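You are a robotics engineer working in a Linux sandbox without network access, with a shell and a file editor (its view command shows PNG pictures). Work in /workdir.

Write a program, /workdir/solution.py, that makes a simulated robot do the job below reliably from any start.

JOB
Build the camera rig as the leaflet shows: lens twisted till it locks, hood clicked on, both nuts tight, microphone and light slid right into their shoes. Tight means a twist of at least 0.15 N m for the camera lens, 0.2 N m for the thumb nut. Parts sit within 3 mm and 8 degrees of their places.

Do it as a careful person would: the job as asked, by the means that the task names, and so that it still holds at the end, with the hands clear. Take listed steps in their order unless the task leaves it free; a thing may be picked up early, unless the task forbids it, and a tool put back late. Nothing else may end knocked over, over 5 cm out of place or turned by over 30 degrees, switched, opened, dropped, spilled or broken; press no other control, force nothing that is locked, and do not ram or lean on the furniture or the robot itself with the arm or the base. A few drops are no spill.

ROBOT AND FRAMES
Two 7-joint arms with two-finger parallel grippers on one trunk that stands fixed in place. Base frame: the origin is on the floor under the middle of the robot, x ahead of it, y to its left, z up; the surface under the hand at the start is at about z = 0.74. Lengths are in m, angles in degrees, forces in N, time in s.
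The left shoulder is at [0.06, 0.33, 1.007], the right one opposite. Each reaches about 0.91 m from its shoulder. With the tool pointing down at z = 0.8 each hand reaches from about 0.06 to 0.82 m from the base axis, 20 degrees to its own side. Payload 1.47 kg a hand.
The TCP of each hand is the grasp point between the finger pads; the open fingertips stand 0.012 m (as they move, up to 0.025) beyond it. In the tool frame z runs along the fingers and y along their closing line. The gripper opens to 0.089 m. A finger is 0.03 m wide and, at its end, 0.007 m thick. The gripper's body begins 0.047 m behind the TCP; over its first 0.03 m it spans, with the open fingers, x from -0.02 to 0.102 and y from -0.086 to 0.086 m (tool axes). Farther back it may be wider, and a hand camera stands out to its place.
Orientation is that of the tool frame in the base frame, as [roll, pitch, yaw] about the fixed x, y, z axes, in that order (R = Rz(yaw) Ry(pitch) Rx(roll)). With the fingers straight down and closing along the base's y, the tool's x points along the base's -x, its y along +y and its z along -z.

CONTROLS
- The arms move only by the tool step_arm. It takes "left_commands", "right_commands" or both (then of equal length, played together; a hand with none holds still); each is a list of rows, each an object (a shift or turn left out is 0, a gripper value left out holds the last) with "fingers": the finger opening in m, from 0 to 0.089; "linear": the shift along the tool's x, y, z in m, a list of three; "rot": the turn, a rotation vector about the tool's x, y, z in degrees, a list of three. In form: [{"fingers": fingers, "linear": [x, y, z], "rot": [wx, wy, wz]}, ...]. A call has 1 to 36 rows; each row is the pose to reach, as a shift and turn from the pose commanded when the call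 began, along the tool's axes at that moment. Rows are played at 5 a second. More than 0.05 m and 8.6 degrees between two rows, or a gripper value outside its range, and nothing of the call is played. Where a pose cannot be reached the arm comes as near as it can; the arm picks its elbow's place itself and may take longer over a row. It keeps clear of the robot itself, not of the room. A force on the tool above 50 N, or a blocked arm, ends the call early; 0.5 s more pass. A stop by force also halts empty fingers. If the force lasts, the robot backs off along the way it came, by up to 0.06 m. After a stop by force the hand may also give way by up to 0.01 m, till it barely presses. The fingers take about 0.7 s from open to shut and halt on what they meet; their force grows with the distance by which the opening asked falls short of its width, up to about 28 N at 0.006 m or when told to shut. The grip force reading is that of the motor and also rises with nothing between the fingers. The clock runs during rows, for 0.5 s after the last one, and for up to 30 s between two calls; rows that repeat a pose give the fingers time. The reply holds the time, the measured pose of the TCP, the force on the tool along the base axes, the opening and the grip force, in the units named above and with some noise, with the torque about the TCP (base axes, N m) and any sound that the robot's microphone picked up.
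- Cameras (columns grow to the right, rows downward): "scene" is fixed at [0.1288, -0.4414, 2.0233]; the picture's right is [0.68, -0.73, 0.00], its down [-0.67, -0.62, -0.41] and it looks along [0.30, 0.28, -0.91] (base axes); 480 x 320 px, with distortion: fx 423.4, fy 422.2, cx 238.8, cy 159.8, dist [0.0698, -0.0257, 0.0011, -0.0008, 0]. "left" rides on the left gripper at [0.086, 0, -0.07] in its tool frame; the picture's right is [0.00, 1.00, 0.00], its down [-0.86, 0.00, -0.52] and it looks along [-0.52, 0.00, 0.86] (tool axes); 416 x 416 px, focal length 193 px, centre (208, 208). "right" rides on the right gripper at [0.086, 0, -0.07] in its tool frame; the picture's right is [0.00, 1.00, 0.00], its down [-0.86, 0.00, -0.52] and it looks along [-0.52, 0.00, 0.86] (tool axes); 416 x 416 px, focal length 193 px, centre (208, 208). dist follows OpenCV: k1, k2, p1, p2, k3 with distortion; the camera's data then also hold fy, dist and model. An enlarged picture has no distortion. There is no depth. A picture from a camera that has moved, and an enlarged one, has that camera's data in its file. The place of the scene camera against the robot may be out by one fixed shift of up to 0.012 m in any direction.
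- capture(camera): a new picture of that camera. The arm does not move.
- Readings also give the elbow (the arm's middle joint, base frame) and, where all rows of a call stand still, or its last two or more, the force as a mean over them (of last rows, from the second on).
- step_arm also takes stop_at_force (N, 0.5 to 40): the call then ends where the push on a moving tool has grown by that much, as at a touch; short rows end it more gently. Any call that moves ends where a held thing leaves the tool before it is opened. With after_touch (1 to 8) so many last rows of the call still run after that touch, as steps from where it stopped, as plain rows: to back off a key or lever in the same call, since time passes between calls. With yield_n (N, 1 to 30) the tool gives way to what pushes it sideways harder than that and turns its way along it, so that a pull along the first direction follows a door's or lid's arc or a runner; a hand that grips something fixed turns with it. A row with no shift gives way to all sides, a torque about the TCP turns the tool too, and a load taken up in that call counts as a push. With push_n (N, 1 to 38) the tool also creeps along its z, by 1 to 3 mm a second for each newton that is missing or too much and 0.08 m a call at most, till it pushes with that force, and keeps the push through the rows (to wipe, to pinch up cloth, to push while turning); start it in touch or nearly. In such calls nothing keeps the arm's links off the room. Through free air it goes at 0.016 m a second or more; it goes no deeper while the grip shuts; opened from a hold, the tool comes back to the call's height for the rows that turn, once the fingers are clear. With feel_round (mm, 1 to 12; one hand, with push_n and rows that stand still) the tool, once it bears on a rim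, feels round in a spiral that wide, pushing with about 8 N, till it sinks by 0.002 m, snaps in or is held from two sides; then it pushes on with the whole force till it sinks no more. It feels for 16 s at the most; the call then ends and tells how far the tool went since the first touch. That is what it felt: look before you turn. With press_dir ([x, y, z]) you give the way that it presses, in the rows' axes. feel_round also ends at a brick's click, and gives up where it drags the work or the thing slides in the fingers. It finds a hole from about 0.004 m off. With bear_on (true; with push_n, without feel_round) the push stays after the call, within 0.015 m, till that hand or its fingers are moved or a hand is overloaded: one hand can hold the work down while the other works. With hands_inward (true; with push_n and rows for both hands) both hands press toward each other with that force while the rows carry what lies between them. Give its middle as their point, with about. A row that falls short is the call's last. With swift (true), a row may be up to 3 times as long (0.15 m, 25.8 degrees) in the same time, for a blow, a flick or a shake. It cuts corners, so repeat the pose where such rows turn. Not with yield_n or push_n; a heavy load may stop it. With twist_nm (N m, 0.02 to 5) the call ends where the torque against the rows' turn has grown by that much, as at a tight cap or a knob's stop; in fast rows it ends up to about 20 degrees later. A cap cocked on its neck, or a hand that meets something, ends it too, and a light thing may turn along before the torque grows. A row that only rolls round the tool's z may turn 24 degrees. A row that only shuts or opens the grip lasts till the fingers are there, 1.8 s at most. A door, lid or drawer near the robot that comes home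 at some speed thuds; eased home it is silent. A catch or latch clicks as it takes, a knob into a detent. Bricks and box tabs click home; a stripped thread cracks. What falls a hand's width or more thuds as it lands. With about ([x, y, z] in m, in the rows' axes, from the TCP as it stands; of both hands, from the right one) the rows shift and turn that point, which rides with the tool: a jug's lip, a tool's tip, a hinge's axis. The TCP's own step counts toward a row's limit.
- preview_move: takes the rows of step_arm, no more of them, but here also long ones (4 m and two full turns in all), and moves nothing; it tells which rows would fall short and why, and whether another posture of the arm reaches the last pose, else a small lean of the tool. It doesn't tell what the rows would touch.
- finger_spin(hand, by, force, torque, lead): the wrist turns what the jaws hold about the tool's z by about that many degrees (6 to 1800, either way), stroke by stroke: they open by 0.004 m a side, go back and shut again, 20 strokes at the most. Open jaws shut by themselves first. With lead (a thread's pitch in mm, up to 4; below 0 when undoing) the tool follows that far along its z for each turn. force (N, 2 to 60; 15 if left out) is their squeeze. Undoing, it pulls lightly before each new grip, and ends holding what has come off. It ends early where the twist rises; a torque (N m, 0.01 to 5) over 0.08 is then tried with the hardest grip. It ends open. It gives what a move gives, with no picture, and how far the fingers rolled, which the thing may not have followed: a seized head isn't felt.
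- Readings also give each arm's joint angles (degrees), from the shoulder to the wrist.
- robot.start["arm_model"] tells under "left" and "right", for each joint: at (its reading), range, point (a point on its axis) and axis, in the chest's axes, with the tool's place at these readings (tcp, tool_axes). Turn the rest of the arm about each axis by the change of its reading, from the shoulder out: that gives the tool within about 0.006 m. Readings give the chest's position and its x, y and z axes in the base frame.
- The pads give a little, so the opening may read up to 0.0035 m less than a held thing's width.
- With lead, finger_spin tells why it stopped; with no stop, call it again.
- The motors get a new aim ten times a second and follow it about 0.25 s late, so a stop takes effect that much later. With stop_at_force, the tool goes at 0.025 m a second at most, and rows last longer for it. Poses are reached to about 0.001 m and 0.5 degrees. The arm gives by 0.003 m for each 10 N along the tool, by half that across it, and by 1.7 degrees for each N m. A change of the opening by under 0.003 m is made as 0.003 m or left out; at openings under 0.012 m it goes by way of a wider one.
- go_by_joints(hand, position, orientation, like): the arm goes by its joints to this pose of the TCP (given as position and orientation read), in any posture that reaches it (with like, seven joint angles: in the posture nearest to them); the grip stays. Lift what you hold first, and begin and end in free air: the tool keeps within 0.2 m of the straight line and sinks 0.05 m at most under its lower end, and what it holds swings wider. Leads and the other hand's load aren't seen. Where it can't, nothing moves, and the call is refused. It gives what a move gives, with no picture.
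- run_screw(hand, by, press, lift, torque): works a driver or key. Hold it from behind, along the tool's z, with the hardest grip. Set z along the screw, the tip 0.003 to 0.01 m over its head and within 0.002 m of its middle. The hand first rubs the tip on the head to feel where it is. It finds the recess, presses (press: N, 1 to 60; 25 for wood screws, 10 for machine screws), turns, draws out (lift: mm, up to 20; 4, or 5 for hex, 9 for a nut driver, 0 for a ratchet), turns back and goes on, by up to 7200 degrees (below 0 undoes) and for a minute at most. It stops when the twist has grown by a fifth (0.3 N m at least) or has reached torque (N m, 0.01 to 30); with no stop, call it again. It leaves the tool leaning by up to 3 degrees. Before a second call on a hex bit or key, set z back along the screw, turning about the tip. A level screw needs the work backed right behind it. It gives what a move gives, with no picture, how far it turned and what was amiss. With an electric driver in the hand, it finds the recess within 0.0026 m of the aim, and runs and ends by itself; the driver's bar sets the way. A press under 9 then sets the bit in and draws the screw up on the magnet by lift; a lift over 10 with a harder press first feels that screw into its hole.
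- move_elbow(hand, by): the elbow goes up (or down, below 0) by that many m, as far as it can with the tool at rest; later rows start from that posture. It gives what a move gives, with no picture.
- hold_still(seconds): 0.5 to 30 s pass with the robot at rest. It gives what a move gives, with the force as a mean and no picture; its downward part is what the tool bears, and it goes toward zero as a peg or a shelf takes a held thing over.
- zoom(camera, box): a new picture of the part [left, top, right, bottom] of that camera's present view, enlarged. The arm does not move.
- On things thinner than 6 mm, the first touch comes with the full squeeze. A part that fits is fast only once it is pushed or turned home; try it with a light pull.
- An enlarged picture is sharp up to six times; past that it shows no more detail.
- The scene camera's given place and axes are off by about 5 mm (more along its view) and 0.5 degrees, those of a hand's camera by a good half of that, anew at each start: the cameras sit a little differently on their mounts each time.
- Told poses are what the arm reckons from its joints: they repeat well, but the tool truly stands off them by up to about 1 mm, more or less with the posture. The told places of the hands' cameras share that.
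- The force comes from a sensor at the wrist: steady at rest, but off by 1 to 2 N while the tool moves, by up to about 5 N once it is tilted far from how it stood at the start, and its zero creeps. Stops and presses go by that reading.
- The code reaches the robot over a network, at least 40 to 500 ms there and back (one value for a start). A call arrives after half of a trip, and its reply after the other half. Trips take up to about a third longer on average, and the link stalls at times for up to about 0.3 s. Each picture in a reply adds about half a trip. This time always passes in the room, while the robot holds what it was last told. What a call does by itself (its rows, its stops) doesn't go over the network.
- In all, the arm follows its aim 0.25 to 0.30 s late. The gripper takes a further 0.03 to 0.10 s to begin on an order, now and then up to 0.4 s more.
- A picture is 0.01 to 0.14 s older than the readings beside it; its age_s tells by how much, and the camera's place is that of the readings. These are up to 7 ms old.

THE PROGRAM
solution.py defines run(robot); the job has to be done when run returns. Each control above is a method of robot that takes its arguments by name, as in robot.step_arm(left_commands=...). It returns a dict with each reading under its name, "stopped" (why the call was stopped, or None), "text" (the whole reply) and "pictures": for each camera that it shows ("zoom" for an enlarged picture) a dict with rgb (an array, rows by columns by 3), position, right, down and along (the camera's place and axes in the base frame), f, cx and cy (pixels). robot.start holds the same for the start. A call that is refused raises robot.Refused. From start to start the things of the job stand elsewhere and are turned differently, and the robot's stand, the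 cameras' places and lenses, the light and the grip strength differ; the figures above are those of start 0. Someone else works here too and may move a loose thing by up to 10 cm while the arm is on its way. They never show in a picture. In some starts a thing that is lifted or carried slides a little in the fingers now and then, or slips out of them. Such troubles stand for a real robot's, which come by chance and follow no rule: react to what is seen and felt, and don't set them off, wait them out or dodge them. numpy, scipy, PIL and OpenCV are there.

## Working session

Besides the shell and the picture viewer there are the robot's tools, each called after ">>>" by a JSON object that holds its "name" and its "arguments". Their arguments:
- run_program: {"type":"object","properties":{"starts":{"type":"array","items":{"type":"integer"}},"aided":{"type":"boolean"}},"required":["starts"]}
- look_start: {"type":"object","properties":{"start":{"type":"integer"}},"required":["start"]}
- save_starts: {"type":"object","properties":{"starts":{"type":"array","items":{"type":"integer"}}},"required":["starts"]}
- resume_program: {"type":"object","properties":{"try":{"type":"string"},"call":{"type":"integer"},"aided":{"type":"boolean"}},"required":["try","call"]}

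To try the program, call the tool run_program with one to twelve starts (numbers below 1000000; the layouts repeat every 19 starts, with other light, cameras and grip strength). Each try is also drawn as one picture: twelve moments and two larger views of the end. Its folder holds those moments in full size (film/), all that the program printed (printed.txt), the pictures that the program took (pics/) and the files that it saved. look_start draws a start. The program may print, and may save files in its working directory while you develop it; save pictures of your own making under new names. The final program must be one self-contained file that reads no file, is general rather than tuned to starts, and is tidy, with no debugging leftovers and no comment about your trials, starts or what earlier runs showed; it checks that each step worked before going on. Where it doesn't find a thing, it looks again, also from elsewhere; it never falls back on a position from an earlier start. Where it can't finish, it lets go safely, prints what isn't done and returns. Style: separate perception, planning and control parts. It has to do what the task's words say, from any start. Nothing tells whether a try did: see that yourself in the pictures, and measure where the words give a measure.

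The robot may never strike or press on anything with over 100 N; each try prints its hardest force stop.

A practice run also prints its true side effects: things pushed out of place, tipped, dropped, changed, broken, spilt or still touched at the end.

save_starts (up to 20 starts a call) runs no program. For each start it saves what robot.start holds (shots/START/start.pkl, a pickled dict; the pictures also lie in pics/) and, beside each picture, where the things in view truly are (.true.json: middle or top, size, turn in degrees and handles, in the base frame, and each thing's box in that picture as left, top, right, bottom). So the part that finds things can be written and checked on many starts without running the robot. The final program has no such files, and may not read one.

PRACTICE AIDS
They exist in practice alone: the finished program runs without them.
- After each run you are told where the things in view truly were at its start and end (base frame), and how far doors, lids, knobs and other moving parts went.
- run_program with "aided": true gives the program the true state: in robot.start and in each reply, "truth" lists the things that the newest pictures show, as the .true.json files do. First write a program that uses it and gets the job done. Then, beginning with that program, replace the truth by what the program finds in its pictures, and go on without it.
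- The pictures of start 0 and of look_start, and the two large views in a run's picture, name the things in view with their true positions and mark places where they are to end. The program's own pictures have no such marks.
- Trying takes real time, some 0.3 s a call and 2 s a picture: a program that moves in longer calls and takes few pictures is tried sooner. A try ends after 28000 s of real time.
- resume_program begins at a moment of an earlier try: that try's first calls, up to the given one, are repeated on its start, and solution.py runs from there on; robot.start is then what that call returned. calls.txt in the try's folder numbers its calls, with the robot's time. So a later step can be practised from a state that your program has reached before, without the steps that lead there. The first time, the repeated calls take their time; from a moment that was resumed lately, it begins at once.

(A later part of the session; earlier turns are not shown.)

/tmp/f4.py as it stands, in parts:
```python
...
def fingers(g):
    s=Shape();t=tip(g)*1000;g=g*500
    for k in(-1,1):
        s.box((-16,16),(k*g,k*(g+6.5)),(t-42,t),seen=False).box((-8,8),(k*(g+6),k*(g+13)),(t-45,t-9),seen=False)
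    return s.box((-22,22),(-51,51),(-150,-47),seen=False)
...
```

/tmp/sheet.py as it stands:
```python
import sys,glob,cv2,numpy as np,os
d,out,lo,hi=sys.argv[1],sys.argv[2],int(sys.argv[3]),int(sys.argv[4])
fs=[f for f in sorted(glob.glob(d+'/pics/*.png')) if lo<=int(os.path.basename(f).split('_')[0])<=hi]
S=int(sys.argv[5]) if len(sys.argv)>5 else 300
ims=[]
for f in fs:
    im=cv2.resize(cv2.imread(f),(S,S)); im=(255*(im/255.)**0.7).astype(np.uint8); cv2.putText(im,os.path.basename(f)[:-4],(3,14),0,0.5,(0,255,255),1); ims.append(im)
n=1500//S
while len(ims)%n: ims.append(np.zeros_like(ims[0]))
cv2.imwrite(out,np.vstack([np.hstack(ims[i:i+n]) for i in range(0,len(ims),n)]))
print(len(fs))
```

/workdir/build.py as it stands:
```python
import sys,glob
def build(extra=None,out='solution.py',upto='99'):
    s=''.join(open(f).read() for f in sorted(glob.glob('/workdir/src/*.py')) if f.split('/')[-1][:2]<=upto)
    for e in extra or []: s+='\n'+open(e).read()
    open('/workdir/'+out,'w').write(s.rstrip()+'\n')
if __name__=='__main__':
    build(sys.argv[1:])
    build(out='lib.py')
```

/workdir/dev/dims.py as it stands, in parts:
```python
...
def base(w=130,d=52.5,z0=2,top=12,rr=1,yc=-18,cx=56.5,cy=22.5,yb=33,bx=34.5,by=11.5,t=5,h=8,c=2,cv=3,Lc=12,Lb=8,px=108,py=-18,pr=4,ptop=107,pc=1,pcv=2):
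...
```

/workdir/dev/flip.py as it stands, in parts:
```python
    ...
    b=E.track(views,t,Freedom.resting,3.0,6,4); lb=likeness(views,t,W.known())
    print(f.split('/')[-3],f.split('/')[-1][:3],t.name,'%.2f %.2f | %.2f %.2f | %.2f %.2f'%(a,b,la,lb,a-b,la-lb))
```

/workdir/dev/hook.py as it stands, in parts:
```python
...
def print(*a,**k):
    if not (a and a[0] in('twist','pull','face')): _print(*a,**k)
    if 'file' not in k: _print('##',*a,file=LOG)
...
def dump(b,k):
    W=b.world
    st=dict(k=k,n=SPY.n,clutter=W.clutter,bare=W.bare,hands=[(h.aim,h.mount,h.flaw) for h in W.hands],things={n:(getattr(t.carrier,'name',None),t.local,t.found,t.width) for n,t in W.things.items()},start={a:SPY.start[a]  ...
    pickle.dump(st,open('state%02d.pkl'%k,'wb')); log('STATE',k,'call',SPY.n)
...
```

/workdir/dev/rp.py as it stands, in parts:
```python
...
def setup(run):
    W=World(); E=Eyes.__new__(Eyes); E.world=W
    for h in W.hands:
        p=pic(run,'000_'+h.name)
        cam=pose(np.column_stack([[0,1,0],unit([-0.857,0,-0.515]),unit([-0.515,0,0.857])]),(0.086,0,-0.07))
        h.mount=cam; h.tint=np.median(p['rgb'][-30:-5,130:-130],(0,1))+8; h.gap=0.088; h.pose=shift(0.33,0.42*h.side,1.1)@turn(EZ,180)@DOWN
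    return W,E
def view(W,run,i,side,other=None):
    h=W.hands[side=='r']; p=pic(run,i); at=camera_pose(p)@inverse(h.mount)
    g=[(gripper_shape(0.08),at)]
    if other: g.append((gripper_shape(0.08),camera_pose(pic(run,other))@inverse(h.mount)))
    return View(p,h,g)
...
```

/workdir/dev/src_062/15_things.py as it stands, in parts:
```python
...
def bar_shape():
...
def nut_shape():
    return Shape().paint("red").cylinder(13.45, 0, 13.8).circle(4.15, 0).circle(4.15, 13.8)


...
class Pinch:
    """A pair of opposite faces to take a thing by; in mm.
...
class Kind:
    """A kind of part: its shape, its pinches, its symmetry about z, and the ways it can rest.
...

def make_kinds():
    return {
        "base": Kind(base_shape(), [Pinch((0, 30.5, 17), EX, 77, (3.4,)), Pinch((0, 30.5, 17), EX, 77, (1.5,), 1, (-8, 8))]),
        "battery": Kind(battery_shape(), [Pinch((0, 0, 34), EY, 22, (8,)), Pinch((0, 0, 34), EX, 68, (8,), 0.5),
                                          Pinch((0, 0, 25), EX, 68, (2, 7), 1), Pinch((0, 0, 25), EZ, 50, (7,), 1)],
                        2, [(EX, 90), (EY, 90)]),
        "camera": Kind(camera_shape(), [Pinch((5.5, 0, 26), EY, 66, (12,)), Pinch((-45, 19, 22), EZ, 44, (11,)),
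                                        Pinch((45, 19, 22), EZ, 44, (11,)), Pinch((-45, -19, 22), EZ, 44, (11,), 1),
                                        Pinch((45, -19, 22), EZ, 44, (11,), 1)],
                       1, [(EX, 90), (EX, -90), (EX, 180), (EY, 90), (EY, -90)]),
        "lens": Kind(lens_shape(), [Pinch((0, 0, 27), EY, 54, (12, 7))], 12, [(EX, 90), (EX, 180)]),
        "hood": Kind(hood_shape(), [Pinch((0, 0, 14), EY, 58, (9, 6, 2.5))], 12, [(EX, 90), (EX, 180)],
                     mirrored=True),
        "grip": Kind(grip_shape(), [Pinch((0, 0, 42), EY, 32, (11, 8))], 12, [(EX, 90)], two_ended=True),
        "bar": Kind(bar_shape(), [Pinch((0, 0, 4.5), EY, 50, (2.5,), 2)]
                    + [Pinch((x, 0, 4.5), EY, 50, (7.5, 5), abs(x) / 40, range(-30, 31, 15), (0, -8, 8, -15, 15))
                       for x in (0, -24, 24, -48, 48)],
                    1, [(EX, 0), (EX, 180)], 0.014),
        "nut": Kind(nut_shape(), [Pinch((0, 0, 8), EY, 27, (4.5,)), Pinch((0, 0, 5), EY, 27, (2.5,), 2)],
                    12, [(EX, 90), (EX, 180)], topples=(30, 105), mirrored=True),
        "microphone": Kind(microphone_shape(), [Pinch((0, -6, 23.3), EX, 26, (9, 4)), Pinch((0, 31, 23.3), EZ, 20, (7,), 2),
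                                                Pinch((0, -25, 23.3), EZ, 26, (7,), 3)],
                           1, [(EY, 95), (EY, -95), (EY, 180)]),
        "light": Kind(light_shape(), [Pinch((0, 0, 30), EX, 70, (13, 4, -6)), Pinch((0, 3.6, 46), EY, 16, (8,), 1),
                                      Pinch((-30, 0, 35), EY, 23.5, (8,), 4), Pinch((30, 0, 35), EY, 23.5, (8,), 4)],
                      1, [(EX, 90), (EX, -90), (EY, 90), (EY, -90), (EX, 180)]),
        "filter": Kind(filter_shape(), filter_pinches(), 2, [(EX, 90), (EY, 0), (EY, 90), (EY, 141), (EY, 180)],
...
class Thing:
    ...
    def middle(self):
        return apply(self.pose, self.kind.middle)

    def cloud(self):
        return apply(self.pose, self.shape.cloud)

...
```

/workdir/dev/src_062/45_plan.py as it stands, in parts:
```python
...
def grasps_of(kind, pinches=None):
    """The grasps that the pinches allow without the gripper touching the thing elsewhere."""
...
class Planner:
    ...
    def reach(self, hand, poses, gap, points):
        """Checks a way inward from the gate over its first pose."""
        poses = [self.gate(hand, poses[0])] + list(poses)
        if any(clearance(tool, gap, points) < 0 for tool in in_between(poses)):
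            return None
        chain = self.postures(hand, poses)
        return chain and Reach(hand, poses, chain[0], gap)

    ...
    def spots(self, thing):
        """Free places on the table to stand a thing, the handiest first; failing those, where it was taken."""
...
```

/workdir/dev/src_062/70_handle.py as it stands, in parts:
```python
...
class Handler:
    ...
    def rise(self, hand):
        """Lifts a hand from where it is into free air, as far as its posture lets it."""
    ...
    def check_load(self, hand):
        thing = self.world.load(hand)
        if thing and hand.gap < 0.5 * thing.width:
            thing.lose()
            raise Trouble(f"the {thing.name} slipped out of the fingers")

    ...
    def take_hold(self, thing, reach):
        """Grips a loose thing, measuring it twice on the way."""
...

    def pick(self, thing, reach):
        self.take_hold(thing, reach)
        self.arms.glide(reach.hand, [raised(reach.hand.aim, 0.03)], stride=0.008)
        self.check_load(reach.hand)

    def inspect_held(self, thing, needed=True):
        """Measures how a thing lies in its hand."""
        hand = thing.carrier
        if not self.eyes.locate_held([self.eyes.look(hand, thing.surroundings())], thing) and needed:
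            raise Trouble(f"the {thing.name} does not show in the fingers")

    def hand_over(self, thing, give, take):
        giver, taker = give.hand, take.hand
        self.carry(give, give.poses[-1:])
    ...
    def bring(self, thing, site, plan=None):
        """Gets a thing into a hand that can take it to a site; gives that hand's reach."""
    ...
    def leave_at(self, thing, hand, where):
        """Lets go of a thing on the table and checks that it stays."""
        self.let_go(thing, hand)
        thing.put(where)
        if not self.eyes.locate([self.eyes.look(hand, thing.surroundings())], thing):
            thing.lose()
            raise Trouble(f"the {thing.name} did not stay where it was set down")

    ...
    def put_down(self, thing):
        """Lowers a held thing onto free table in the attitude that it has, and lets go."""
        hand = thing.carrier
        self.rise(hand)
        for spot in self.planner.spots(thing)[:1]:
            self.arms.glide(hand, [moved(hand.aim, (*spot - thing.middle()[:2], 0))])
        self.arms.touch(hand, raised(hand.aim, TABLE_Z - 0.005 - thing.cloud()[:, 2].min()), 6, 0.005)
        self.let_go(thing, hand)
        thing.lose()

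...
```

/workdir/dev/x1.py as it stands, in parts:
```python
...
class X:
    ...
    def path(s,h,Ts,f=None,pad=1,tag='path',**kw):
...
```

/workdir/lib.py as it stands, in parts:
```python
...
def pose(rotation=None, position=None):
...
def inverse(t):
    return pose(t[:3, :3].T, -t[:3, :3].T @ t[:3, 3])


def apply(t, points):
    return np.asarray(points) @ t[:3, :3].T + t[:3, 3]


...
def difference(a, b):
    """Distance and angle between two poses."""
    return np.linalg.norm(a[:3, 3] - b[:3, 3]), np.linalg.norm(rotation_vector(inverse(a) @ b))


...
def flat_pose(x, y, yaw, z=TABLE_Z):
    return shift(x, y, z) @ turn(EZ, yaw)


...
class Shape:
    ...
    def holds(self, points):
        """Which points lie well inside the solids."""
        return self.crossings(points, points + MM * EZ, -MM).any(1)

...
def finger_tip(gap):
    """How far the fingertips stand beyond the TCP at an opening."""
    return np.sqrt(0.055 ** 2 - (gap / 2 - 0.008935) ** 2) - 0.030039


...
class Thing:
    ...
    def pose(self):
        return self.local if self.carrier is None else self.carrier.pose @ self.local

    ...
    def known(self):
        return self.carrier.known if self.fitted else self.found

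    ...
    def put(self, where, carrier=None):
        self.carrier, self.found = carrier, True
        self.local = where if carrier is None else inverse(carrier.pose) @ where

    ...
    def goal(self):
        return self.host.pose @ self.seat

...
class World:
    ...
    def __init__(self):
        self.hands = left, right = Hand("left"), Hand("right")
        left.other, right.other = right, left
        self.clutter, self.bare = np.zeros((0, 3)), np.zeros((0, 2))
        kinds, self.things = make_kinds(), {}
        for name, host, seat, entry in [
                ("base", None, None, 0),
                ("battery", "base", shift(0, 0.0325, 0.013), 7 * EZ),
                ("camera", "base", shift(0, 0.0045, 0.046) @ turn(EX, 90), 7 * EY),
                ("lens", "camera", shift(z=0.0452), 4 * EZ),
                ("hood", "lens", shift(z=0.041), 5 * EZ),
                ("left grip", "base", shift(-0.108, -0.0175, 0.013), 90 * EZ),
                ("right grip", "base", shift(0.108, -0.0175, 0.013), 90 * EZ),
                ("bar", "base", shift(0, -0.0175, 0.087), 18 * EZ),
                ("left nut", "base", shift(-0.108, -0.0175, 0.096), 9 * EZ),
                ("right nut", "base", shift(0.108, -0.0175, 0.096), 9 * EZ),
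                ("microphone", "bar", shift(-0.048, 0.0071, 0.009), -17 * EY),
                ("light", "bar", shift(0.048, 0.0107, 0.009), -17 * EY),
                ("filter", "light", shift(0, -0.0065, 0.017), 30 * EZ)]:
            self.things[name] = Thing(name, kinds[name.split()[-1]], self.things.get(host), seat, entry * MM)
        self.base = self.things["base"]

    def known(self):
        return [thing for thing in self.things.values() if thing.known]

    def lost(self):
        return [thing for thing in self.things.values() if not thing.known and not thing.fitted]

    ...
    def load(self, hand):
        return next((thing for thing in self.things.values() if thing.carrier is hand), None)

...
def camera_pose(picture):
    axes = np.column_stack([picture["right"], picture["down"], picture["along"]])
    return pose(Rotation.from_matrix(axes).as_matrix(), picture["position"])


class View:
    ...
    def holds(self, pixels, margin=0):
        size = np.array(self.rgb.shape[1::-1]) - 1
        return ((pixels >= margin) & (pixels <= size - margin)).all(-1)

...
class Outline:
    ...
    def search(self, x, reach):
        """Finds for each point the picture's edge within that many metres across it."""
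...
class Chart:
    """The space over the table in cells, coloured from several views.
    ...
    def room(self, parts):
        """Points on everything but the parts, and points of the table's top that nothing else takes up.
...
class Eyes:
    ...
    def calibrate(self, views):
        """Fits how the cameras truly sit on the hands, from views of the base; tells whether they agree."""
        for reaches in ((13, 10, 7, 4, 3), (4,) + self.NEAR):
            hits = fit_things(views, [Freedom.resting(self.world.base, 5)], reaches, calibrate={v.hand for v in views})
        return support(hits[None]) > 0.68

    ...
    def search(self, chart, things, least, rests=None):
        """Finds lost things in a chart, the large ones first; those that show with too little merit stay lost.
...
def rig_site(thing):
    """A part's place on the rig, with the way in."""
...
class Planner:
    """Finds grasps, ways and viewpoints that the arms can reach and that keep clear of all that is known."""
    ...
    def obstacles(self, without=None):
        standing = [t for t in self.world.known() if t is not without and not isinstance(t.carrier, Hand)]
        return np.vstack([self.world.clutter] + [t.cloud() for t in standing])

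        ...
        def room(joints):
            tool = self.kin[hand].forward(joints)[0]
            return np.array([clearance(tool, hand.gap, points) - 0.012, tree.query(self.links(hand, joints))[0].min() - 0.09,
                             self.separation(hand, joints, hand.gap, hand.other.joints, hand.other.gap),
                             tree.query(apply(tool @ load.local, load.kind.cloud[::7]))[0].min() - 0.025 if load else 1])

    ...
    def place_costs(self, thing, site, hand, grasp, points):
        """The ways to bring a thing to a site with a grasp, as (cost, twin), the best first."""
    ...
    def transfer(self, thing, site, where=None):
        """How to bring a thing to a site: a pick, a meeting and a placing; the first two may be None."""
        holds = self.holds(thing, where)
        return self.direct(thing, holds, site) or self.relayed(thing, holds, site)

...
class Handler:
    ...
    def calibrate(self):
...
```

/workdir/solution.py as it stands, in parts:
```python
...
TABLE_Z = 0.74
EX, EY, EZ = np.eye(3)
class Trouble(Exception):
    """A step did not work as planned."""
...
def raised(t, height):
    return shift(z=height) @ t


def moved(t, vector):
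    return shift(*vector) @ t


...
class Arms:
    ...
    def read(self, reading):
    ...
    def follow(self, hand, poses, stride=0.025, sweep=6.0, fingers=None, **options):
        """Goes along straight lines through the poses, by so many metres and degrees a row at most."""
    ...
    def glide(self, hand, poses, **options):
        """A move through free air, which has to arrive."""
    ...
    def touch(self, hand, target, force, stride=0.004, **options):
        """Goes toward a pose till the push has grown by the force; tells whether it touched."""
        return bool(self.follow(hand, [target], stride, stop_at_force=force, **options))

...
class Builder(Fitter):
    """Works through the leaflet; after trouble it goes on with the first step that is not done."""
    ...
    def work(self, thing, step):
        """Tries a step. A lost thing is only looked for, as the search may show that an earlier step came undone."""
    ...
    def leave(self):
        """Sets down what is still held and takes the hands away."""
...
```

```bash
cd /workdir/dev && cat > t241.py <<'E'
from rp import *
import pickle,os
run='062_start241'; W,E=setup(run)
start=pickle.load(open('/workdir/shots/241/start.pkl','rb'))
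if not os.path.exists('/tmp/w241.pkl'):
    views=[view(W,run,i,'l') for i in (4,6,8,11,13,15)]+[view(W,run,i,'r') for i in (19,21,24,26,28,31)]
    c=Chart(views); E.search(c,[W.base],0.15,1)
    vs=[view(W,run,i,'r') for i in (34,36,39,42,44)]+[view(W,run,i,'l') for i in (48,51,53,56,58)]
    print(E.calibrate(vs)); c=Chart(views); E.search(c,W.lost(),0.2,1)
    W.clutter,W.bare=c.room(W.known())
    pickle.dump((W.clutter,W.bare,{n:t.pose for n,t in W.things.items()}),open('/tmp/w241.pkl','wb'))
W.clutter,W.bare,ps=pickle.load(open('/tmp/w241.pkl','rb'))
for n,p in ps.items(): W.things[n].put(p)
W.base.put(flat_pose(0.673,-0.113,-91))
for n in ('battery','camera','lens','hood','left grip','right grip'):
    t=W.things[n]; t.put(t.goal(),t.host); t.done=True
P=Planner(W,start)
for h in W.hands: h.pose=h.aim=P.homes[h].poses[0]; h.joints=P.homes[h].joints
bar=W.things['bar']; print(bar.pose[:3,3])
site=rig_site(bar); pts=P.obstacles(bar)
def desc(g):
    t=g.tool; tip=apply(t,(0,0,finger_tip(g.width)))
    return 'x %.0f lean %.0f ang %.0f flip %d cost %.2f'%(tip[0]*1000,np.degrees(np.arcsin(t[2,1]*np.sign(t[1,1]))),np.degrees(np.arcsin(t[0,2])),np.sign(t[1,1]),g.cost)
rows=[]
for cost,hand,g,picks in P.holds(bar):
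    pl=P.place_costs(bar,site,hand,g,pts)
    if pl: rows.append((cost+pl[0][0],cost,hand.name,desc(g)))
for r in sorted(rows)[:30]: print('%.2f %.2f'%r[:2],*r[2:])
pl=P.transfer(bar,site); print(pl[0].hand.name,desc(pl[0].grasp),pl[1])
E
time python3 t241.py
```

```text
True
[ 0.79 -0.05  0.76]
4.19 3.90 right x -25 lean 15 ang -15 flip -1 cost 2.98
4.19 3.90 right x -25 lean 15 ang -15 flip 1 cost 2.98
4.46 3.86 right x -26 lean 15 ang -15 flip -1 cost 2.48
4.46 3.86 right x -26 lean 15 ang -15 flip 1 cost 2.48
4.70 4.46 right x 0 lean 15 ang 0 flip -1 cost 2.38
4.70 4.46 right x 0 lean 15 ang 0 flip 1 cost 2.38
4.93 4.31 right x 0 lean 15 ang 0 flip -1 cost 1.88
4.93 4.31 right x 0 lean 15 ang 0 flip 1 cost 1.88
5.04 4.92 left x -47 lean 15 ang 15 flip -1 cost 3.58
5.04 4.92 left x -47 lean 15 ang 15 flip 1 cost 3.58
5.04 4.43 left x -22 lean 15 ang 30 flip -1 cost 2.98
5.04 4.43 left x -22 lean 15 ang 30 flip 1 cost 2.98
5.06 4.68 left x -46 lean 15 ang 30 flip -1 cost 3.58
5.06 4.68 left x -46 lean 15 ang 30 flip 1 cost 3.58
5.30 4.94 left x -46 lean 15 ang 15 flip -1 cost 3.08
5.30 4.94 left x -46 lean 15 ang 15 flip 1 cost 3.08
5.67 5.41 left x -46 lean 8 ang 30 flip 1 cost 2.70
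5.67 5.41 left x -46 lean 8 ang 30 flip -1 cost 2.70
5.72 5.42 right x -49 lean 15 ang -15 flip -1 cost 3.58
5.72 5.42 right x -49 lean 15 ang -15 flip 1 cost 3.58
5.83 5.10 right x -50 lean 15 ang -30 flip 1 cost 3.58
5.83 5.10 right x -50 lean 15 ang -30 flip -1 cost 3.58
5.87 5.61 left x -44 lean 8 ang 30 flip -1 cost 2.20
5.87 5.61 left x -44 lean 8 ang 30 flip 1 cost 2.20
6.00 5.49 right x -50 lean 15 ang -15 flip -1 cost 3.08
6.00 5.49 right x -50 lean 15 ang -15 flip 1 cost 3.08
6.12 5.03 left x 3 lean 15 ang 30 flip -1 cost 2.38
6.12 5.03 left x 3 lean 15 ang 30 flip 1 cost 2.38
6.18 6.10 right x 47 lean 8 ang -15 flip -1 cost 2.70
6.18 6.10 right x 47 lean 8 ang -15 flip 1 cost 2.70
right x -25 lean 15 ang -15 flip -1 cost 2.98 None
real	0m38.549s
user	0m37.837s
sys	0m3.506s
```

```bash
cd /workdir && sed -n 1,45p src/60_arms.py; sed -n 53,125p src/60_arms.py; cat dev/mk.py; cat dev/x13.py | head -30; cat > dev/t_bar.py <<'E'
from rp import *
import os,re
W,E=setup('062_start241')
for run in sorted(os.path.basename(r) for r in glob.glob('/workdir/runs/06[02]_start*')+glob.glob('/workdir/runs/059_start*')):
    prev=None; out=[]
    seq=[]
    for f in sorted(glob.glob(f'/workdir/runs/{run}/pics/*_zoom.json')):
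        d=json.load(open(f)); at=camera_pose(d)@inverse(W.hands[1].mount); seq.append((os.path.basename(f)[:3],at,d['f']))
    for k in range(1,len(seq)-1):
        n,at,f=seq[k]; p=seq[k-1][1]
        if f<200 and at[0,3]>0.68 and 0.79<at[2,3]<0.82 and difference(p,at)[1]<3 and difference(p,at)[0]>0.005 and difference(p,at)[0]<0.035 and abs(at[0,1])>0.8:
            out.append('%s x%.2f y%.3f z%.3f lean %.0f pitch %.0f %s'%(n,*at[:3,3],np.degrees(np.arcsin(at[2,1])),np.degrees(np.arcsin(at[2,0])),'TWICE' if difference(at,seq[k+1][1])[0]<0.001 else ''))
    print(run,int(run[-3:])%19,out)
E
cd dev; python3 t_bar.py
```

```text
# ======================================================================================
# Control: the arms
# ======================================================================================

class Arms:
    """The robot's calls, in poses of the base frame; every reply updates the hands and counts the catches heard."""

    def __init__(self, robot, hands):
        self.robot, self.hands, self.catches = robot, hands, 0
        self.read(robot.start)
        for hand in hands:
            hand.aim = hand.pose

    def read(self, reading):
        self.reading = reading
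        for hand in self.hands:
            rotation = Rotation.from_euler("xyz", reading[hand.name + "_orientation"], degrees=True)
            hand.pose = pose(rotation.as_matrix(), reading[hand.name + "_position"])
            hand.joints = np.array(reading[hand.name + "_joint angles"], float)
            hand.gap = float(np.clip(reading[hand.name + "_finger_gap"], 0, 0.089))
            hand.force = np.array(reading.get(hand.name + "_mean force", reading[hand.name + "_force"]))
            hand.torque = np.array(reading[hand.name + "_ft_torque"])
        self.catches += any(line.startswith("heard") and ("snap" in line or "click" in line)
                            for line in reading["text"].split("\n"))

    def call(self, control, **arguments):
        try:
            self.read(getattr(self.robot, control)(**arguments))
        except self.robot.Refused as refusal:
            raise Refusal(f"{control} was refused: {refusal}") from refusal
        stopped = self.reading["stopped"]
        for words, meaning in (("passed its limit", "a hand ran into something"), ("left the tool", "it slipped")):
            if words in (stopped or ""):
                for hand in self.hands:
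                    hand.aim = hand.pose
                raise Trouble(meaning)
        return stopped

    @staticmethod
    def rows(hand, poses):
        return [{"linear": step[:3, 3].tolist(), "rot": rotation_vector(step).tolist()}
                for step in (inverse(hand.aim) @ p for p in poses)]

    def play(self, hand, poses, fingers=None, **options):
        """Plays one row for each pose; gives why the call stopped, or None."""
        start, rows = hand.aim, self.rows(hand, poses)
        if fingers is not None:
            rows[0]["fingers"] = float(fingers)
        stopped = self.call("step_arm", **{hand.name + "_commands": rows}, **options)
        if stopped and "row's line" in stopped:
            line = [blend(a, b, s) for a, b in zip([start] + poses, poses) for s in np.linspace(0, 1, 9)]
            hand.aim = min(line, key=lambda p: np.dot(difference(p, hand.pose), (1, MM)))
        elif stopped or "push_n" in options or "out of reach" in self.reading["text"]:
            hand.aim = hand.pose
        else:
            hand.aim = poses[-1]
        return stopped

    def follow(self, hand, poses, stride=0.025, sweep=6.0, fingers=None, **options):
        """Goes along straight lines through the poses, by so many metres and degrees a row at most."""
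        rows = []
        for a, b in zip([hand.aim] + poses, poses):
            n = int(max(np.array(difference(a, b)) / (stride, sweep))) + 1
            rows += [blend(a, b, (k + 1) / n) for k in range(n)]
        rows.append(rows[-1])
        for k in range(0, len(rows), 34):
            stopped = self.play(hand, rows[k:k + 34], fingers, **options)
            if stopped:
                return stopped
        return None

    def glide(self, hand, poses, **options):
        """A move through free air, which has to arrive."""
        stopped = self.follow(hand, poses, **options)
        if not stopped and np.any(np.greater(difference(hand.pose, poses[-1]), (2 * MM, 1))):
            hand.aim = hand.pose
            stopped = self.follow(hand, poses[-1:], **options)
        distance, angle = difference(hand.pose, poses[-1])
        if stopped or distance > 4 * MM or angle > 3:
            hand.aim = hand.pose
            raise Trouble(f"the {hand.name} hand did not get to its pose ({stopped or 'it fell short'})")

    def settle(self, hand, target):
        """Goes to a pose close by as exactly as the arm can."""
        aim = target
        for _ in range(3):
            self.play(hand, [aim] * 2)
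            distance, angle = difference(hand.pose, target)
            if distance < 0.5 * MM and angle < 0.3:
                return
            aim = aim @ blend(np.eye(4), inverse(hand.pose) @ target, 0.7)

    def touch(self, hand, target, force, stride=0.004, **options):
        """Goes toward a pose till the push has grown by the force; tells whether it touched."""
        return bool(self.follow(hand, [target], stride, stop_at_force=force, **options))

    def swing(self, hand, target, joints):
        """Goes to a pose by the joints, into the posture given."""
        angles = Rotation.from_matrix(target[:3, :3]).as_euler("xyz", degrees=True)
        stopped = self.call("go_by_joints", hand=hand.name, position=target[:3, 3].tolist(),
                            orientation=angles.tolist(), like=joints.tolist())
        arrived = not stopped and difference(hand.pose, target)[0] < 4 * MM
        hand.aim = target if arrived else hand.pose
        if not arrived:
            raise Trouble(f"the {hand.name} arm did not get to its pose ({stopped or 'it fell short'})")

    def set_fingers(self, hand, gap):
        self.play(hand, [hand.aim], gap)

    def press(self, hand, direction, force, **options):
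        """Presses along a direction of the base frame, standing still."""
        way = hand.aim[:3, :3].T @ direction
        return self.play(hand, [hand.aim] * 5, push_n=force, press_dir=way.tolist(), **options)

    def nudge(self, hand, step):
        """Shifts the aim by a short step and reads the force at rest."""
import sys,glob,pickle
sys.path.insert(0,'/workdir')
from build import build
a=dict(x.split('=') for x in sys.argv[1:])
res=None
if 'from' in a:
    r,k=a['from'].split(':'); d=glob.glob(f'/workdir/runs/{r}*')[0]; st=pickle.load(open(f'{d}/state{int(k):02d}.pkl','rb'))
    for p in st['start']['pictures'].values(): p['rgb']=[0]*len(p['rgb'])
    st['bare']=st['bare'].astype('float32'); st['clutter']=st['clutter'].astype('float32')
    res=pickle.dumps(st); print('resume',d.split('/')[-1],'call',st['n'])
open('/tmp/cfg.py','w').write(f"import base64,zlib\nRESUME={'zlib.decompress(base64.b64decode(%r))'%__import__('base64').b64encode(__import__('zlib').compress(res)) if res else None}\nUPTO={a.get('upto',99)}\nTRIES={a.get('tries',6)}\n")
build(['/tmp/cfg.py','/workdir/dev/hook.py']+(['/workdir/dev/'+a['x']] if 'x' in a else [])); build(out='lib.py')
# lab: a part falls when it is right over its place
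DROPPED=set(); DICE=np.random.default_rng(); B=[]
_i=Builder.__init__
def ini(self,r):
    _i(self,r); B.append(self)
    self.who=list(DICE.choice(['battery','camera'],1))+list(DICE.choice(['left grip','right grip','bar'],1))+list(DICE.choice(['left nut','right nut'],1))+list(DICE.choice(['microphone','light','filter'],1)); log('TO DROP',self.who)
Builder.__init__=ini
def drop(hand):
    b=B[0]; t=b.world.load(hand); DROPPED.add(t.name)
    log('DROP',t.name,t.middle()*1000,'in base',apply(inverse(b.world.base.pose),t.middle())*1000)
    b.arms.play(hand,[hand.aim]*2,min(hand.gap+0.014,0.089))
    t.lose(); raise Trouble('DROP')
_g=Arms.glide
def gl(self,hand,poses,**k):
    f1,f2=sys._getframe(1).f_code.co_name,sys._getframe(2).f_code.co_name
    W=SPY.W; t=W.load(hand); r=_g(self,hand,poses,**k)
    if f1=='carry' and f2=='lined_up' and t.name in B[0].who and t.name not in DROPPED: drop(hand)
    return r
Arms.glide=gl
class Stop(BaseException): pass
_cl=clearance; N=[0]
def clearance(*a,**k):
    N[0]+=1
    if N[0]%500==0 and time.process_time()>650: log('CPU LIMIT'); raise Stop()
    return _cl(*a,**k)
_run=run
def run(robot):
    try: _run(robot)
    except Stop: print('CPU LIMIT')
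059_start208 18 []
059_start209 0 ['333 x0.73 y-0.215 z0.804 lean -0 pitch 0 ']
059_start210 1 ['334 x0.74 y-0.055 z0.802 lean 0 pitch -15 ']
059_start211 2 ['452 x0.75 y-0.105 z0.804 lean -0 pitch -15 ']
059_start212 3 []
059_start213 4 ['339 x0.74 y-0.145 z0.800 lean -0 pitch 15 ']
059_start214 5 []
059_start215 6 ['363 x0.79 y-0.089 z0.800 lean -8 pitch -30 ']
059_start216 7 ['391 x0.74 y-0.016 z0.801 lean -0 pitch 30 ']
059_start217 8 ['343 x0.74 y-0.082 z0.805 lean 0 pitch -15 ']
059_start218 9 ['363 x0.73 y-0.154 z0.801 lean -0 pitch 0 ']
059_start219 10 []
060_start220 11 ['361 x0.78 y-0.271 z0.802 lean -0 pitch -30 ']
060_start221 12 ['351 x0.72 y0.122 z0.804 lean 0 pitch 0 ']
060_start222 13 ['360 x0.79 y-0.028 z0.803 lean -15 pitch -15 ']
060_start223 14 ['355 x0.74 y-0.136 z0.804 lean 0 pitch 0 ']
060_start224 15 ['350 x0.74 y-0.070 z0.801 lean -8 pitch 0 ']
060_start225 16 ['367 x0.73 y-0.154 z0.806 lean -0 pitch -0 ']
060_start226 17 ['348 x0.75 y-0.120 z0.802 lean 0 pitch -15 ']
060_start227 18 []
060_start231 3 ['420 x0.74 y-0.140 z0.800 lean -0 pitch -30 ']
060_start232 4 ['330 x0.75 y-0.146 z0.803 lean -0 pitch 15 ']
060_start233 5 ['381 x0.83 y-0.164 z0.805 lean -15 pitch -14 ']
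060_start238 10 ['340 x0.74 y-0.005 z0.802 lean 0 pitch -30 ']
062_start240 12 ['346 x0.72 y0.121 z0.805 lean 0 pitch 0 ']
062_start241 13 ['379 x0.79 y-0.028 z0.808 lean -15 pitch -14 TWICE']
062_start242 14 ['376 x0.74 y-0.138 z0.803 lean 0 pitch -0 ']
062_start243 15 ['492 x0.74 y-0.068 z0.804 lean -8 pitch 0 ']
062_start244 16 ['365 x0.73 y-0.178 z0.803 lean -0 pitch 0 ']
062_start245 17 ['333 x0.75 y-0.122 z0.804 lean -0 pitch -15 ']
062_start246 18 ['382 x0.79 y0.038 z0.807 lean -15 pitch 14 ']
062_start247 0 ['351 x0.73 y-0.219 z0.804 lean 0 pitch -0 ']
062_start248 1 ['328 x0.74 y-0.056 z0.801 lean -0 pitch 15 ']
062_start249 2 ['391 x0.75 y-0.103 z0.802 lean -0 pitch -15 ']
062_start250 3 ['369 x0.74 y-0.142 z0.801 lean 0 pitch -30 ']
062_start251 4 ['334 x0.75 y-0.145 z0.802 lean 0 pitch -15 ']
```

```bash
cd /workdir && python3 - <<'E'
p='src/15_things.py'
s=open(p).read()
old=s[s.index('        "bar": Kind(bar_shape(), [Pinch((0, 0, 4.5)'):s.index('        "nut": Kind(nut_shape()')]
s=s.replace(old,'        "bar": Kind(bar_shape(), bar_pinches(), 1, [(EX, 0), (EX, 180)], 0.014),\n')
s=s.replace('def make_kinds():','''def bar_pinches():
    """By its long sides. Leaning fingers bear on its edges only, so they should go deep and near its middle."""
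    pinches, angles = [Pinch((0, 0, 4.5), EY, 50, (2.5,), 2)], range(-30, 31, 15)
    for x in (0, -24, 24, -48, 48):
        pinches.append(Pinch((x, 0, 4.5), EY, 50, (7.5, 5), abs(x) / 40, angles))
        pinches += [Pinch((x, 0, 4.5), EY, 50, (depth,), cost + abs(x) / 20, angles, (-8, 8, -15, 15))
                    for depth, cost in ((7.5, 0), (5, 2))]
    return pinches


def make_kinds():''')
open(p,'w').write(s)
p='src/70_handle.py'
s=open(p).read()
s=s.replace('''    def pick(self, thing, reach):
        self.take_hold(thing, reach)
        self.arms.glide(reach.hand, [raised(reach.hand.aim, 0.03)], stride=0.008)
        self.check_load(reach.hand)
''','''    def pick(self, thing, reach):
        """Lifts a loose thing a little. The bar is put back if its own weight swings it down in the fingers."""
        self.take_hold(thing, reach)
        hand, low, where = reach.hand, reach.hand.aim, thing.pose
        self.arms.glide(hand, [raised(low, 0.03)], stride=0.008)
        self.check_load(hand)
        if thing.name == "bar":
            self.inspect_held(thing, False)
            if difference(thing.pose, where)[1] > 10:
                self.arms.touch(hand, low, 6)
                self.leave_at(thing, hand, where)
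                raise Trouble(f"the {thing.name} swings in the fingers")
''')
s=s.replace('''        """Lowers a held thing onto free table in the attitude that it has, and lets go."""
        hand = thing.carrier
        self.rise(hand)
        for spot in self.planner.spots(thing)[:1]:
            self.arms.glide(hand, [moved(hand.aim, (*spot - thing.middle()[:2], 0))])
        self.arms.touch(hand, raised(hand.aim, TABLE_Z - 0.005 - thing.cloud()[:, 2].min()), 6, 0.005)
''','''        """Lowers a held thing onto free table in the attitude that it has, as near as the arm comes, and lets go."""
        hand = thing.carrier
        self.rise(hand)
        step = (*self.planner.spots(thing)[0] - thing.middle()[:2], TABLE_Z - 0.005 - thing.cloud()[:, 2].min())
        low = moved(hand.aim, step)
        self.arms.follow(hand, [raised(low, -step[2])])
        if not self.arms.touch(hand, raised(low, min(0.1, -step[2])), 6, 0.005):
            self.arms.touch(hand, low, 6, 0.005)
''')
open(p,'w').write(s)
E
cat > dev/x14.py <<'E'
import pickle,time
class Shim:
    def __init__(s,r,start): s.r,s.start=r,start
    def __getattr__(s,k): return getattr(s.r,k)
def desc(g):
    t=g.tool; tip=apply(t,(0,0,finger_tip(g.width)))
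    return 'x %.0f z %.1f lean %.0f ang %.0f cost %.2f'%(tip[0]*1000,tip[2]*1000,np.degrees(np.arcsin(t[2,1]*np.sign(t[1,1]))),np.degrees(np.arcsin(t[0,2])),g.cost)
def run(robot):
    MODE=open('/workdir/dev/mode.txt').read().strip()
    b=Builder(Shim(robot,pickle.load(open('/workdir/shots/241/start.pkl','rb')))); W=b.world
    b.arms.read(robot.start)
    for h in W.hands: h.aim=h.pose
    W.clutter,W.bare,ps,fl=pickle.load(open('/workdir/dev/w241.pkl','rb'))
    for h,f in zip(W.hands,fl): h.flaw=f
    for n,p in ps.items(): W.things[n].put(p)
    W.base.put(flat_pose(0.673,-0.113,-91))
    for n in ('battery','camera','lens','hood','left grip','right grip'):
        t=W.things[n]; t.put(t.goal(),t.host); t.done=True
    b.way_made=True; bar=W.things['bar']
    _th=b.take_hold
    def th(t,r):
        print('take',r.hand.name,desc(r.grasp)); _th(t,r); print(' at',r.hand.pose[:3,3].round(4),t.pose[:3,3].round(4),r.hand.gap); b.l0=t.local
    b.take_hold=th
    _ih=b.inspect_held
    def ih(t,n=True):
        _ih(t,n); print(' held',np.round(difference(inverse(t.local),inverse(b.l0)),3))
    b.inspect_held=ih
    _sg=b.sight
    def sg(t):
        _sg(t); print(' sight',np.round(difference(inverse(t.local),inverse(b.l0)),3))
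    b.sight=sg
    if MODE=='old':
        gs=grasps_of(bar.kind); costs=[g.cost for g in gs]
        for g in gs:
            if abs(g.cost-(2+1.2+15/8))<0.01: g.cost=2.0
        b.work(bar,b.drop_in)
        for g,c in zip(gs,costs): g.cost=c
    if MODE=='down':
        b.bring(bar,rig_site(bar)); b.rise(bar.carrier); b.put_down(bar); b.leave(); print('down'); return
    for _ in range(3):
        if not bar.done: b.work(bar,b.drop_in)
    print('bar done',bar.done); b.leave()
E
echo old > dev/mode.txt
python3 build.py; cd dev; sed -i "s#/tmp/w241.pkl#/workdir/dev/w241.pkl#g; s#{n:t.pose for n,t in W.things.items()})#{n:t.pose for n,t in W.things.items()},[h.flaw for h in W.hands])#; s#W.clutter,W.bare,ps=#W.clutter,W.bare,ps,_=#; s#\[:30\]#[:8]#" t241.py; python3 t241.py; cd ..; cp solution.py dev/solution_063.py; cat dev/x14.py >> solution.py; grep -n -B2 "^def grasps_of" src/45_plan.py
```

```text
True
[ 0.79 -0.05  0.76]
4.93 4.31 right x 0 lean 15 ang 0 flip -1 cost 1.88
4.93 4.31 right x 0 lean 15 ang 0 flip 1 cost 1.88
5.06 4.46 right x -26 lean 15 ang -15 flip -1 cost 3.08
5.06 4.46 right x -26 lean 15 ang -15 flip 1 cost 3.08
6.20 5.96 right x 0 lean 15 ang 0 flip -1 cost 3.88
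6.20 5.96 right x 0 lean 15 ang 0 flip 1 cost 3.88
6.29 6.00 right x -25 lean 15 ang -15 flip -1 cost 5.08
6.29 6.00 right x -25 lean 15 ang -15 flip 1 cost 5.08
right x -26 lean 15 ang -15 flip -1 cost 3.08 None
62-
63-@functools.cache
64:def grasps_of(kind, pinches=None):
```

>>> {"name": "resume_program", "arguments": {"try": "062_start241", "call": 321, "aided": false}}

```text
start 241: the program ran to its end; ended at 831 s after 80 calls; force stops 0; side effects: none; picture: runs/064_start241/film.png
truly, at the start (base frame, m): rig base middle [0.668, -0.11, 0.793], turned -90.0 degrees; video camera middle [0.442, -0.019, 0.765], turned -91.0 degrees; battery pack middle [0.766, -0.238, 0.765], turned 104.0 degrees; top bar middle [0.791, -0.048, 0.762], turned -87.0 degrees; wooden grip middle [0.714, 0.129, 0.777], turned 78.0 degrees; wooden grip middle [0.566, 0.019, 0.777], turned -65.0 degrees; shotgun microphone middle [0.488, 0.081, 0.758], turned -75.0 degrees; video light middle [0.561, -0.282, 0.77], turned -52.0 degrees; amber filter middle [0.726, -0.358, 0.774], turned -79.0 degrees; camera lens middle [0.532, -0.12, 0.764], turned 50.0 degrees; lens hood middle [0.438, -0.212, 0.751], turned 11.0 degrees; thumb nut middle [0.656, 0.057, 0.747], turned -2.0 degrees; thumb nut middle [0.597, 0.134, 0.747], turned 96.0 degrees; large sail middle [0.505, -0.458, 0.784], turned -90.0 degrees; large sail middle [0.505, -0.513, 0.784], turned -90.0 degrees; sail stand middle [0.505, -0.515, 0.775], turned -90.0 degrees
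truly, at the end (base frame, m): rig base middle [0.67, -0.11, 0.793], turned -90.0 degrees; video camera middle [0.65, -0.109, 0.787], turned -90.0 degrees; battery pack middle [0.703, -0.11, 0.778], turned -90.0 degrees; top bar middle [0.79, -0.047, 0.762], turned -91.0 degrees; wooden grip middle [0.708, -0.007, 0.768], turned 105.0 degrees; wooden grip middle [0.653, -0.219, 0.79], turned -98.0 degrees; shotgun microphone middle [0.488, 0.081, 0.758], turned -75.0 degrees; video light middle [0.561, -0.282, 0.77], turned -52.0 degrees; amber filter middle [0.726, -0.358, 0.774], turned -79.0 degrees; camera lens middle [0.606, -0.11, 0.786], turned 90.0 degrees; lens hood middle [0.577, -0.11, 0.786], turned -90.0 degrees; thumb nut middle [0.656, 0.057, 0.747], turned -2.0 degrees; thumb nut middle [0.597, 0.134, 0.747], turned 96.0 degrees; large sail middle [0.505, -0.458, 0.784], turned -90.0 degrees; large sail middle [0.505, -0.513, 0.784], turned -90.0 degrees; large sail middle [0.505, -0.568, 0.784], turned -90.0 degrees
take right x -25 z -0.2 lean 15 ang -15 cost 2.00
 at [ 0.786  -0.0289  0.7776] [ 0.7912 -0.0476  0.757 ] 0.0522
 held [6.0000e-03 1.4619e+01]
bar: the bar swings in the fingers
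take right x -26 z -2.5 lean 15 ang -15 cost 3.08
 at [ 0.7861 -0.0261  0.7751] [ 0.7913 -0.0459  0.7566] 0.0514
 held [0.    0.343]
 held [0.    0.354]
 sight [0.001 0.365]
 sight [0.001 0.372]
bar: the bar did not go into its place
bar: there is no place to set the bar down
 held [0.001 0.789]
 sight [0.001 0.919]
 sight [0.001 0.782]
bar: the bar did not go into its place
bar done False
```

```bash
cd /workdir; cp dev/solution_063.py solution.py; ls runs/064_start241/pics/*.png | wc -l; python3 /tmp/sheet.py runs/064_start241 /tmp/a.png 1 900 300; cut -c1-60 runs/064_start241/calls.txt | sed -n 318,420p | tr '\n' ';'
```

```text
17
17
318 632.6 s step_arm;319 634.1 s step_arm;320 635.2 s step_arm;321 637.3 s step_arm;322 646.7 s go_by_joints;323 649.2 s step_arm;324 651.9 s go_by_joints;325 655.0 s step_arm;326 655.1 s zoom;327 657.9 s step_arm;328 658.1 s zoom;329 661.1 s step_arm;330 662.9 s step_arm;331 664.6 s step_arm;332 664.8 s zoom;333 667.4 s step_arm;334 668.5 s step_arm;335 670.6 s step_arm;336 670.8 s zoom;337 672.7 s step_arm;338 674.8 s step_arm;339 676.9 s step_arm;340 685.9 s go_by_joints;341 688.6 s step_arm;342 688.8 s zoom;343 691.6 s step_arm;344 691.7 s zoom;345 695.2 s step_arm;346 697.0 s step_arm;347 698.8 s step_arm;348 699.0 s zoom;349 699.3 s zoom;350 699.6 s preview_move;351 703.4 s step_arm;352 706.3 s go_by_joints;353 708.2 s step_arm;354 708.4 s zoom;355 708.6 s zoom;356 714.0 s step_arm;357 716.4 s step_arm;358 716.5 s zoom;359 716.7 s zoom;360 721.9 s step_arm;361 723.1 s step_arm;362 724.3 s step_arm;363 726.4 s step_arm;364 731.8 s step_arm;365 733.5 s step_arm;366 734.9 s step_arm;367 737.4 s step_arm;368 739.7 s step_arm;369 741.4 s step_arm;370 743.5 s step_arm;371 749.9 s zoom;372 752.8 s go_by_joints;373 753.0 s preview_move;374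 755.5 s step_arm;375 758.5 s go_by_joints;376 760.2 s step_arm;377 760.4 s zoom;378 760.6 s zoom;379 766.2 s step_arm;380 769.3 s step_arm;381 769.5 s zoom;382 769.8 s zoom;383 774.9 s step_arm;384 776.0 s step_arm;385 777.1 s step_arm;386 778.8 s step_arm;387 781.4 s step_arm;388 783.0 s step_arm;389 785.0 s step_arm;390 787.5 s step_arm;391 789.8 s step_arm;392 791.5 s step_arm;393 793.6 s step_arm;394 808.4 s step_arm;395 815.3 s step_arm;396 819.8 s step_arm;397 820.9 s step_arm;398 823.0 s step_arm;399 825.9 s step_arm;400 828.3 s go_by_joints;401 831.1 s go_by_joints;
```

View /tmp/a.png

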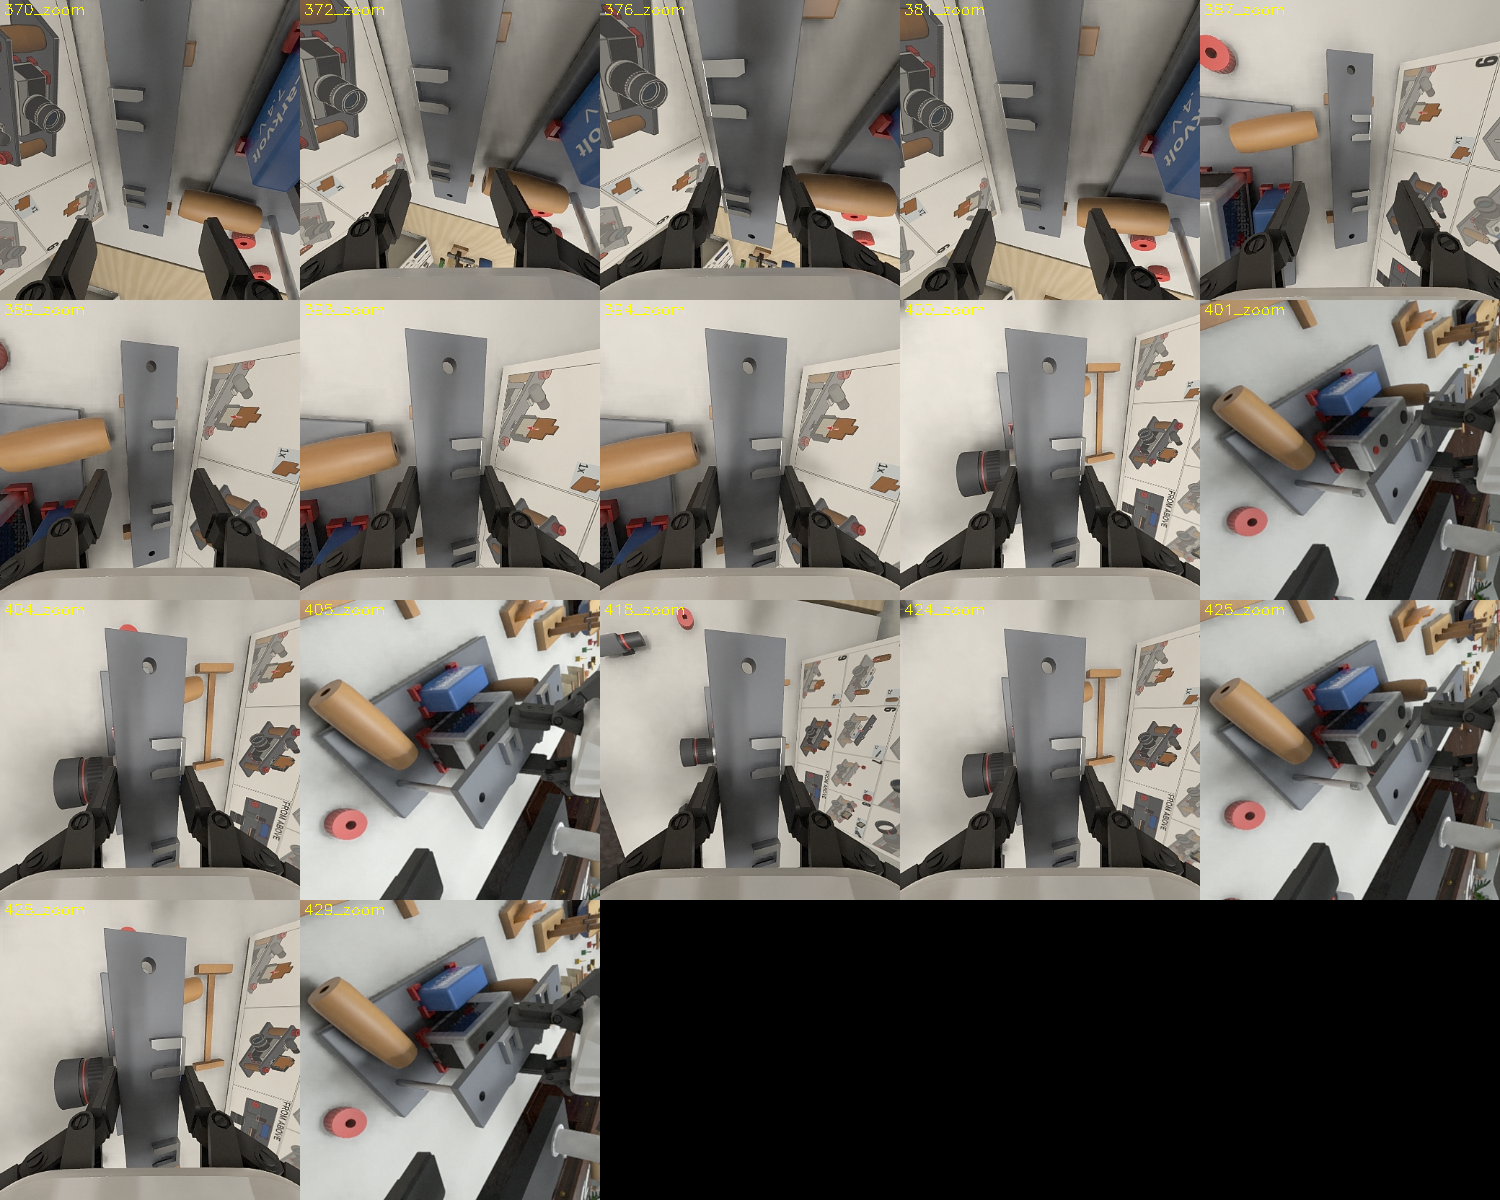

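```bash
cd /workdir && python3 build.py && cmp solution.py dev/solution_063.py && diff dev/solution_062.py solution.py; awk 'length>130' solution.py | wc -l; grep -n "truth\|open(\|pickle\|print(" solution.py; python3 -c "import solution; print('ok')"; rm -rf dev/src_063; cp -r src dev/src_063
```

```text
470a471,480
> def bar_pinches():
>     """By its long sides. Leaning fingers bear on its edges only, so they should go deep and near its middle."""
>     pinches, angles = [Pinch((0, 0, 4.5), EY, 50, (2.5,), 2)], range(-30, 31, 15)
>     for x in (0, -24, 24, -48, 48):
>         pinches.append(Pinch((x, 0, 4.5), EY, 50, (7.5, 5), abs(x) / 40, angles))
>         pinches += [Pinch((x, 0, 4.5), EY, 50, (depth,), cost + abs(x) / 20, angles, (-8, 8, -15, 15))
>                     for depth, cost in ((7.5, 0), (5, 2))]
>     return pinches
> 
> 
485,488c495
<         "bar": Kind(bar_shape(), [Pinch((0, 0, 4.5), EY, 50, (2.5,), 2)]
<                     + [Pinch((x, 0, 4.5), EY, 50, (7.5, 5), abs(x) / 40, range(-30, 31, 15), (0, -8, 8, -15, 15))
<                        for x in (0, -24, 24, -48, 48)],
<                     1, [(EX, 0), (EX, 180)], 0.014),
---
>         "bar": Kind(bar_shape(), bar_pinches(), 1, [(EX, 0), (EX, 180)], 0.014),
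2363a2371
>         """Lifts a loose thing a little. The bar is put back if its own weight swings it down in the fingers."""
2365,2366c2373,2381
<         self.arms.glide(reach.hand, [raised(reach.hand.aim, 0.03)], stride=0.008)
<         self.check_load(reach.hand)
---
>         hand, low, where = reach.hand, reach.hand.aim, thing.pose
>         self.arms.glide(hand, [raised(low, 0.03)], stride=0.008)
>         self.check_load(hand)
>         if thing.name == "bar":
>             self.inspect_held(thing, False)
>             if difference(thing.pose, where)[1] > 10:
>                 self.arms.touch(hand, low, 6)
>                 self.leave_at(thing, hand, where)
>                 raise Trouble(f"the {thing.name} swings in the fingers")
2456c2471
<         """Lowers a held thing onto free table in the attitude that it has, and lets go."""
---
>         """Lowers a held thing onto free table in the attitude that it has, as near as the arm comes, and lets go."""
2459,2461c2474,2478
<         for spot in self.planner.spots(thing)[:1]:
<             self.arms.glide(hand, [moved(hand.aim, (*spot - thing.middle()[:2], 0))])
<         self.arms.touch(hand, raised(hand.aim, TABLE_Z - 0.005 - thing.cloud()[:, 2].min()), 6, 0.005)
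---
>         step = (*self.planner.spots(thing)[0] - thing.middle()[:2], TABLE_Z - 0.005 - thing.cloud()[:, 2].min())
>         low = moved(hand.aim, step)
>         self.arms.follow(hand, [raised(low, -step[2])])
>         if not self.arms.touch(hand, raised(low, min(0.1, -step[2])), 6, 0.005):
>             self.arms.touch(hand, low, 6, 0.005)
0
2853:            print(f"{thing.name}: {trouble}")
2909:        print(trouble)
2912:    print("Not done: " + ", ".join(undone) if undone else "The rig is built.")
ok
```

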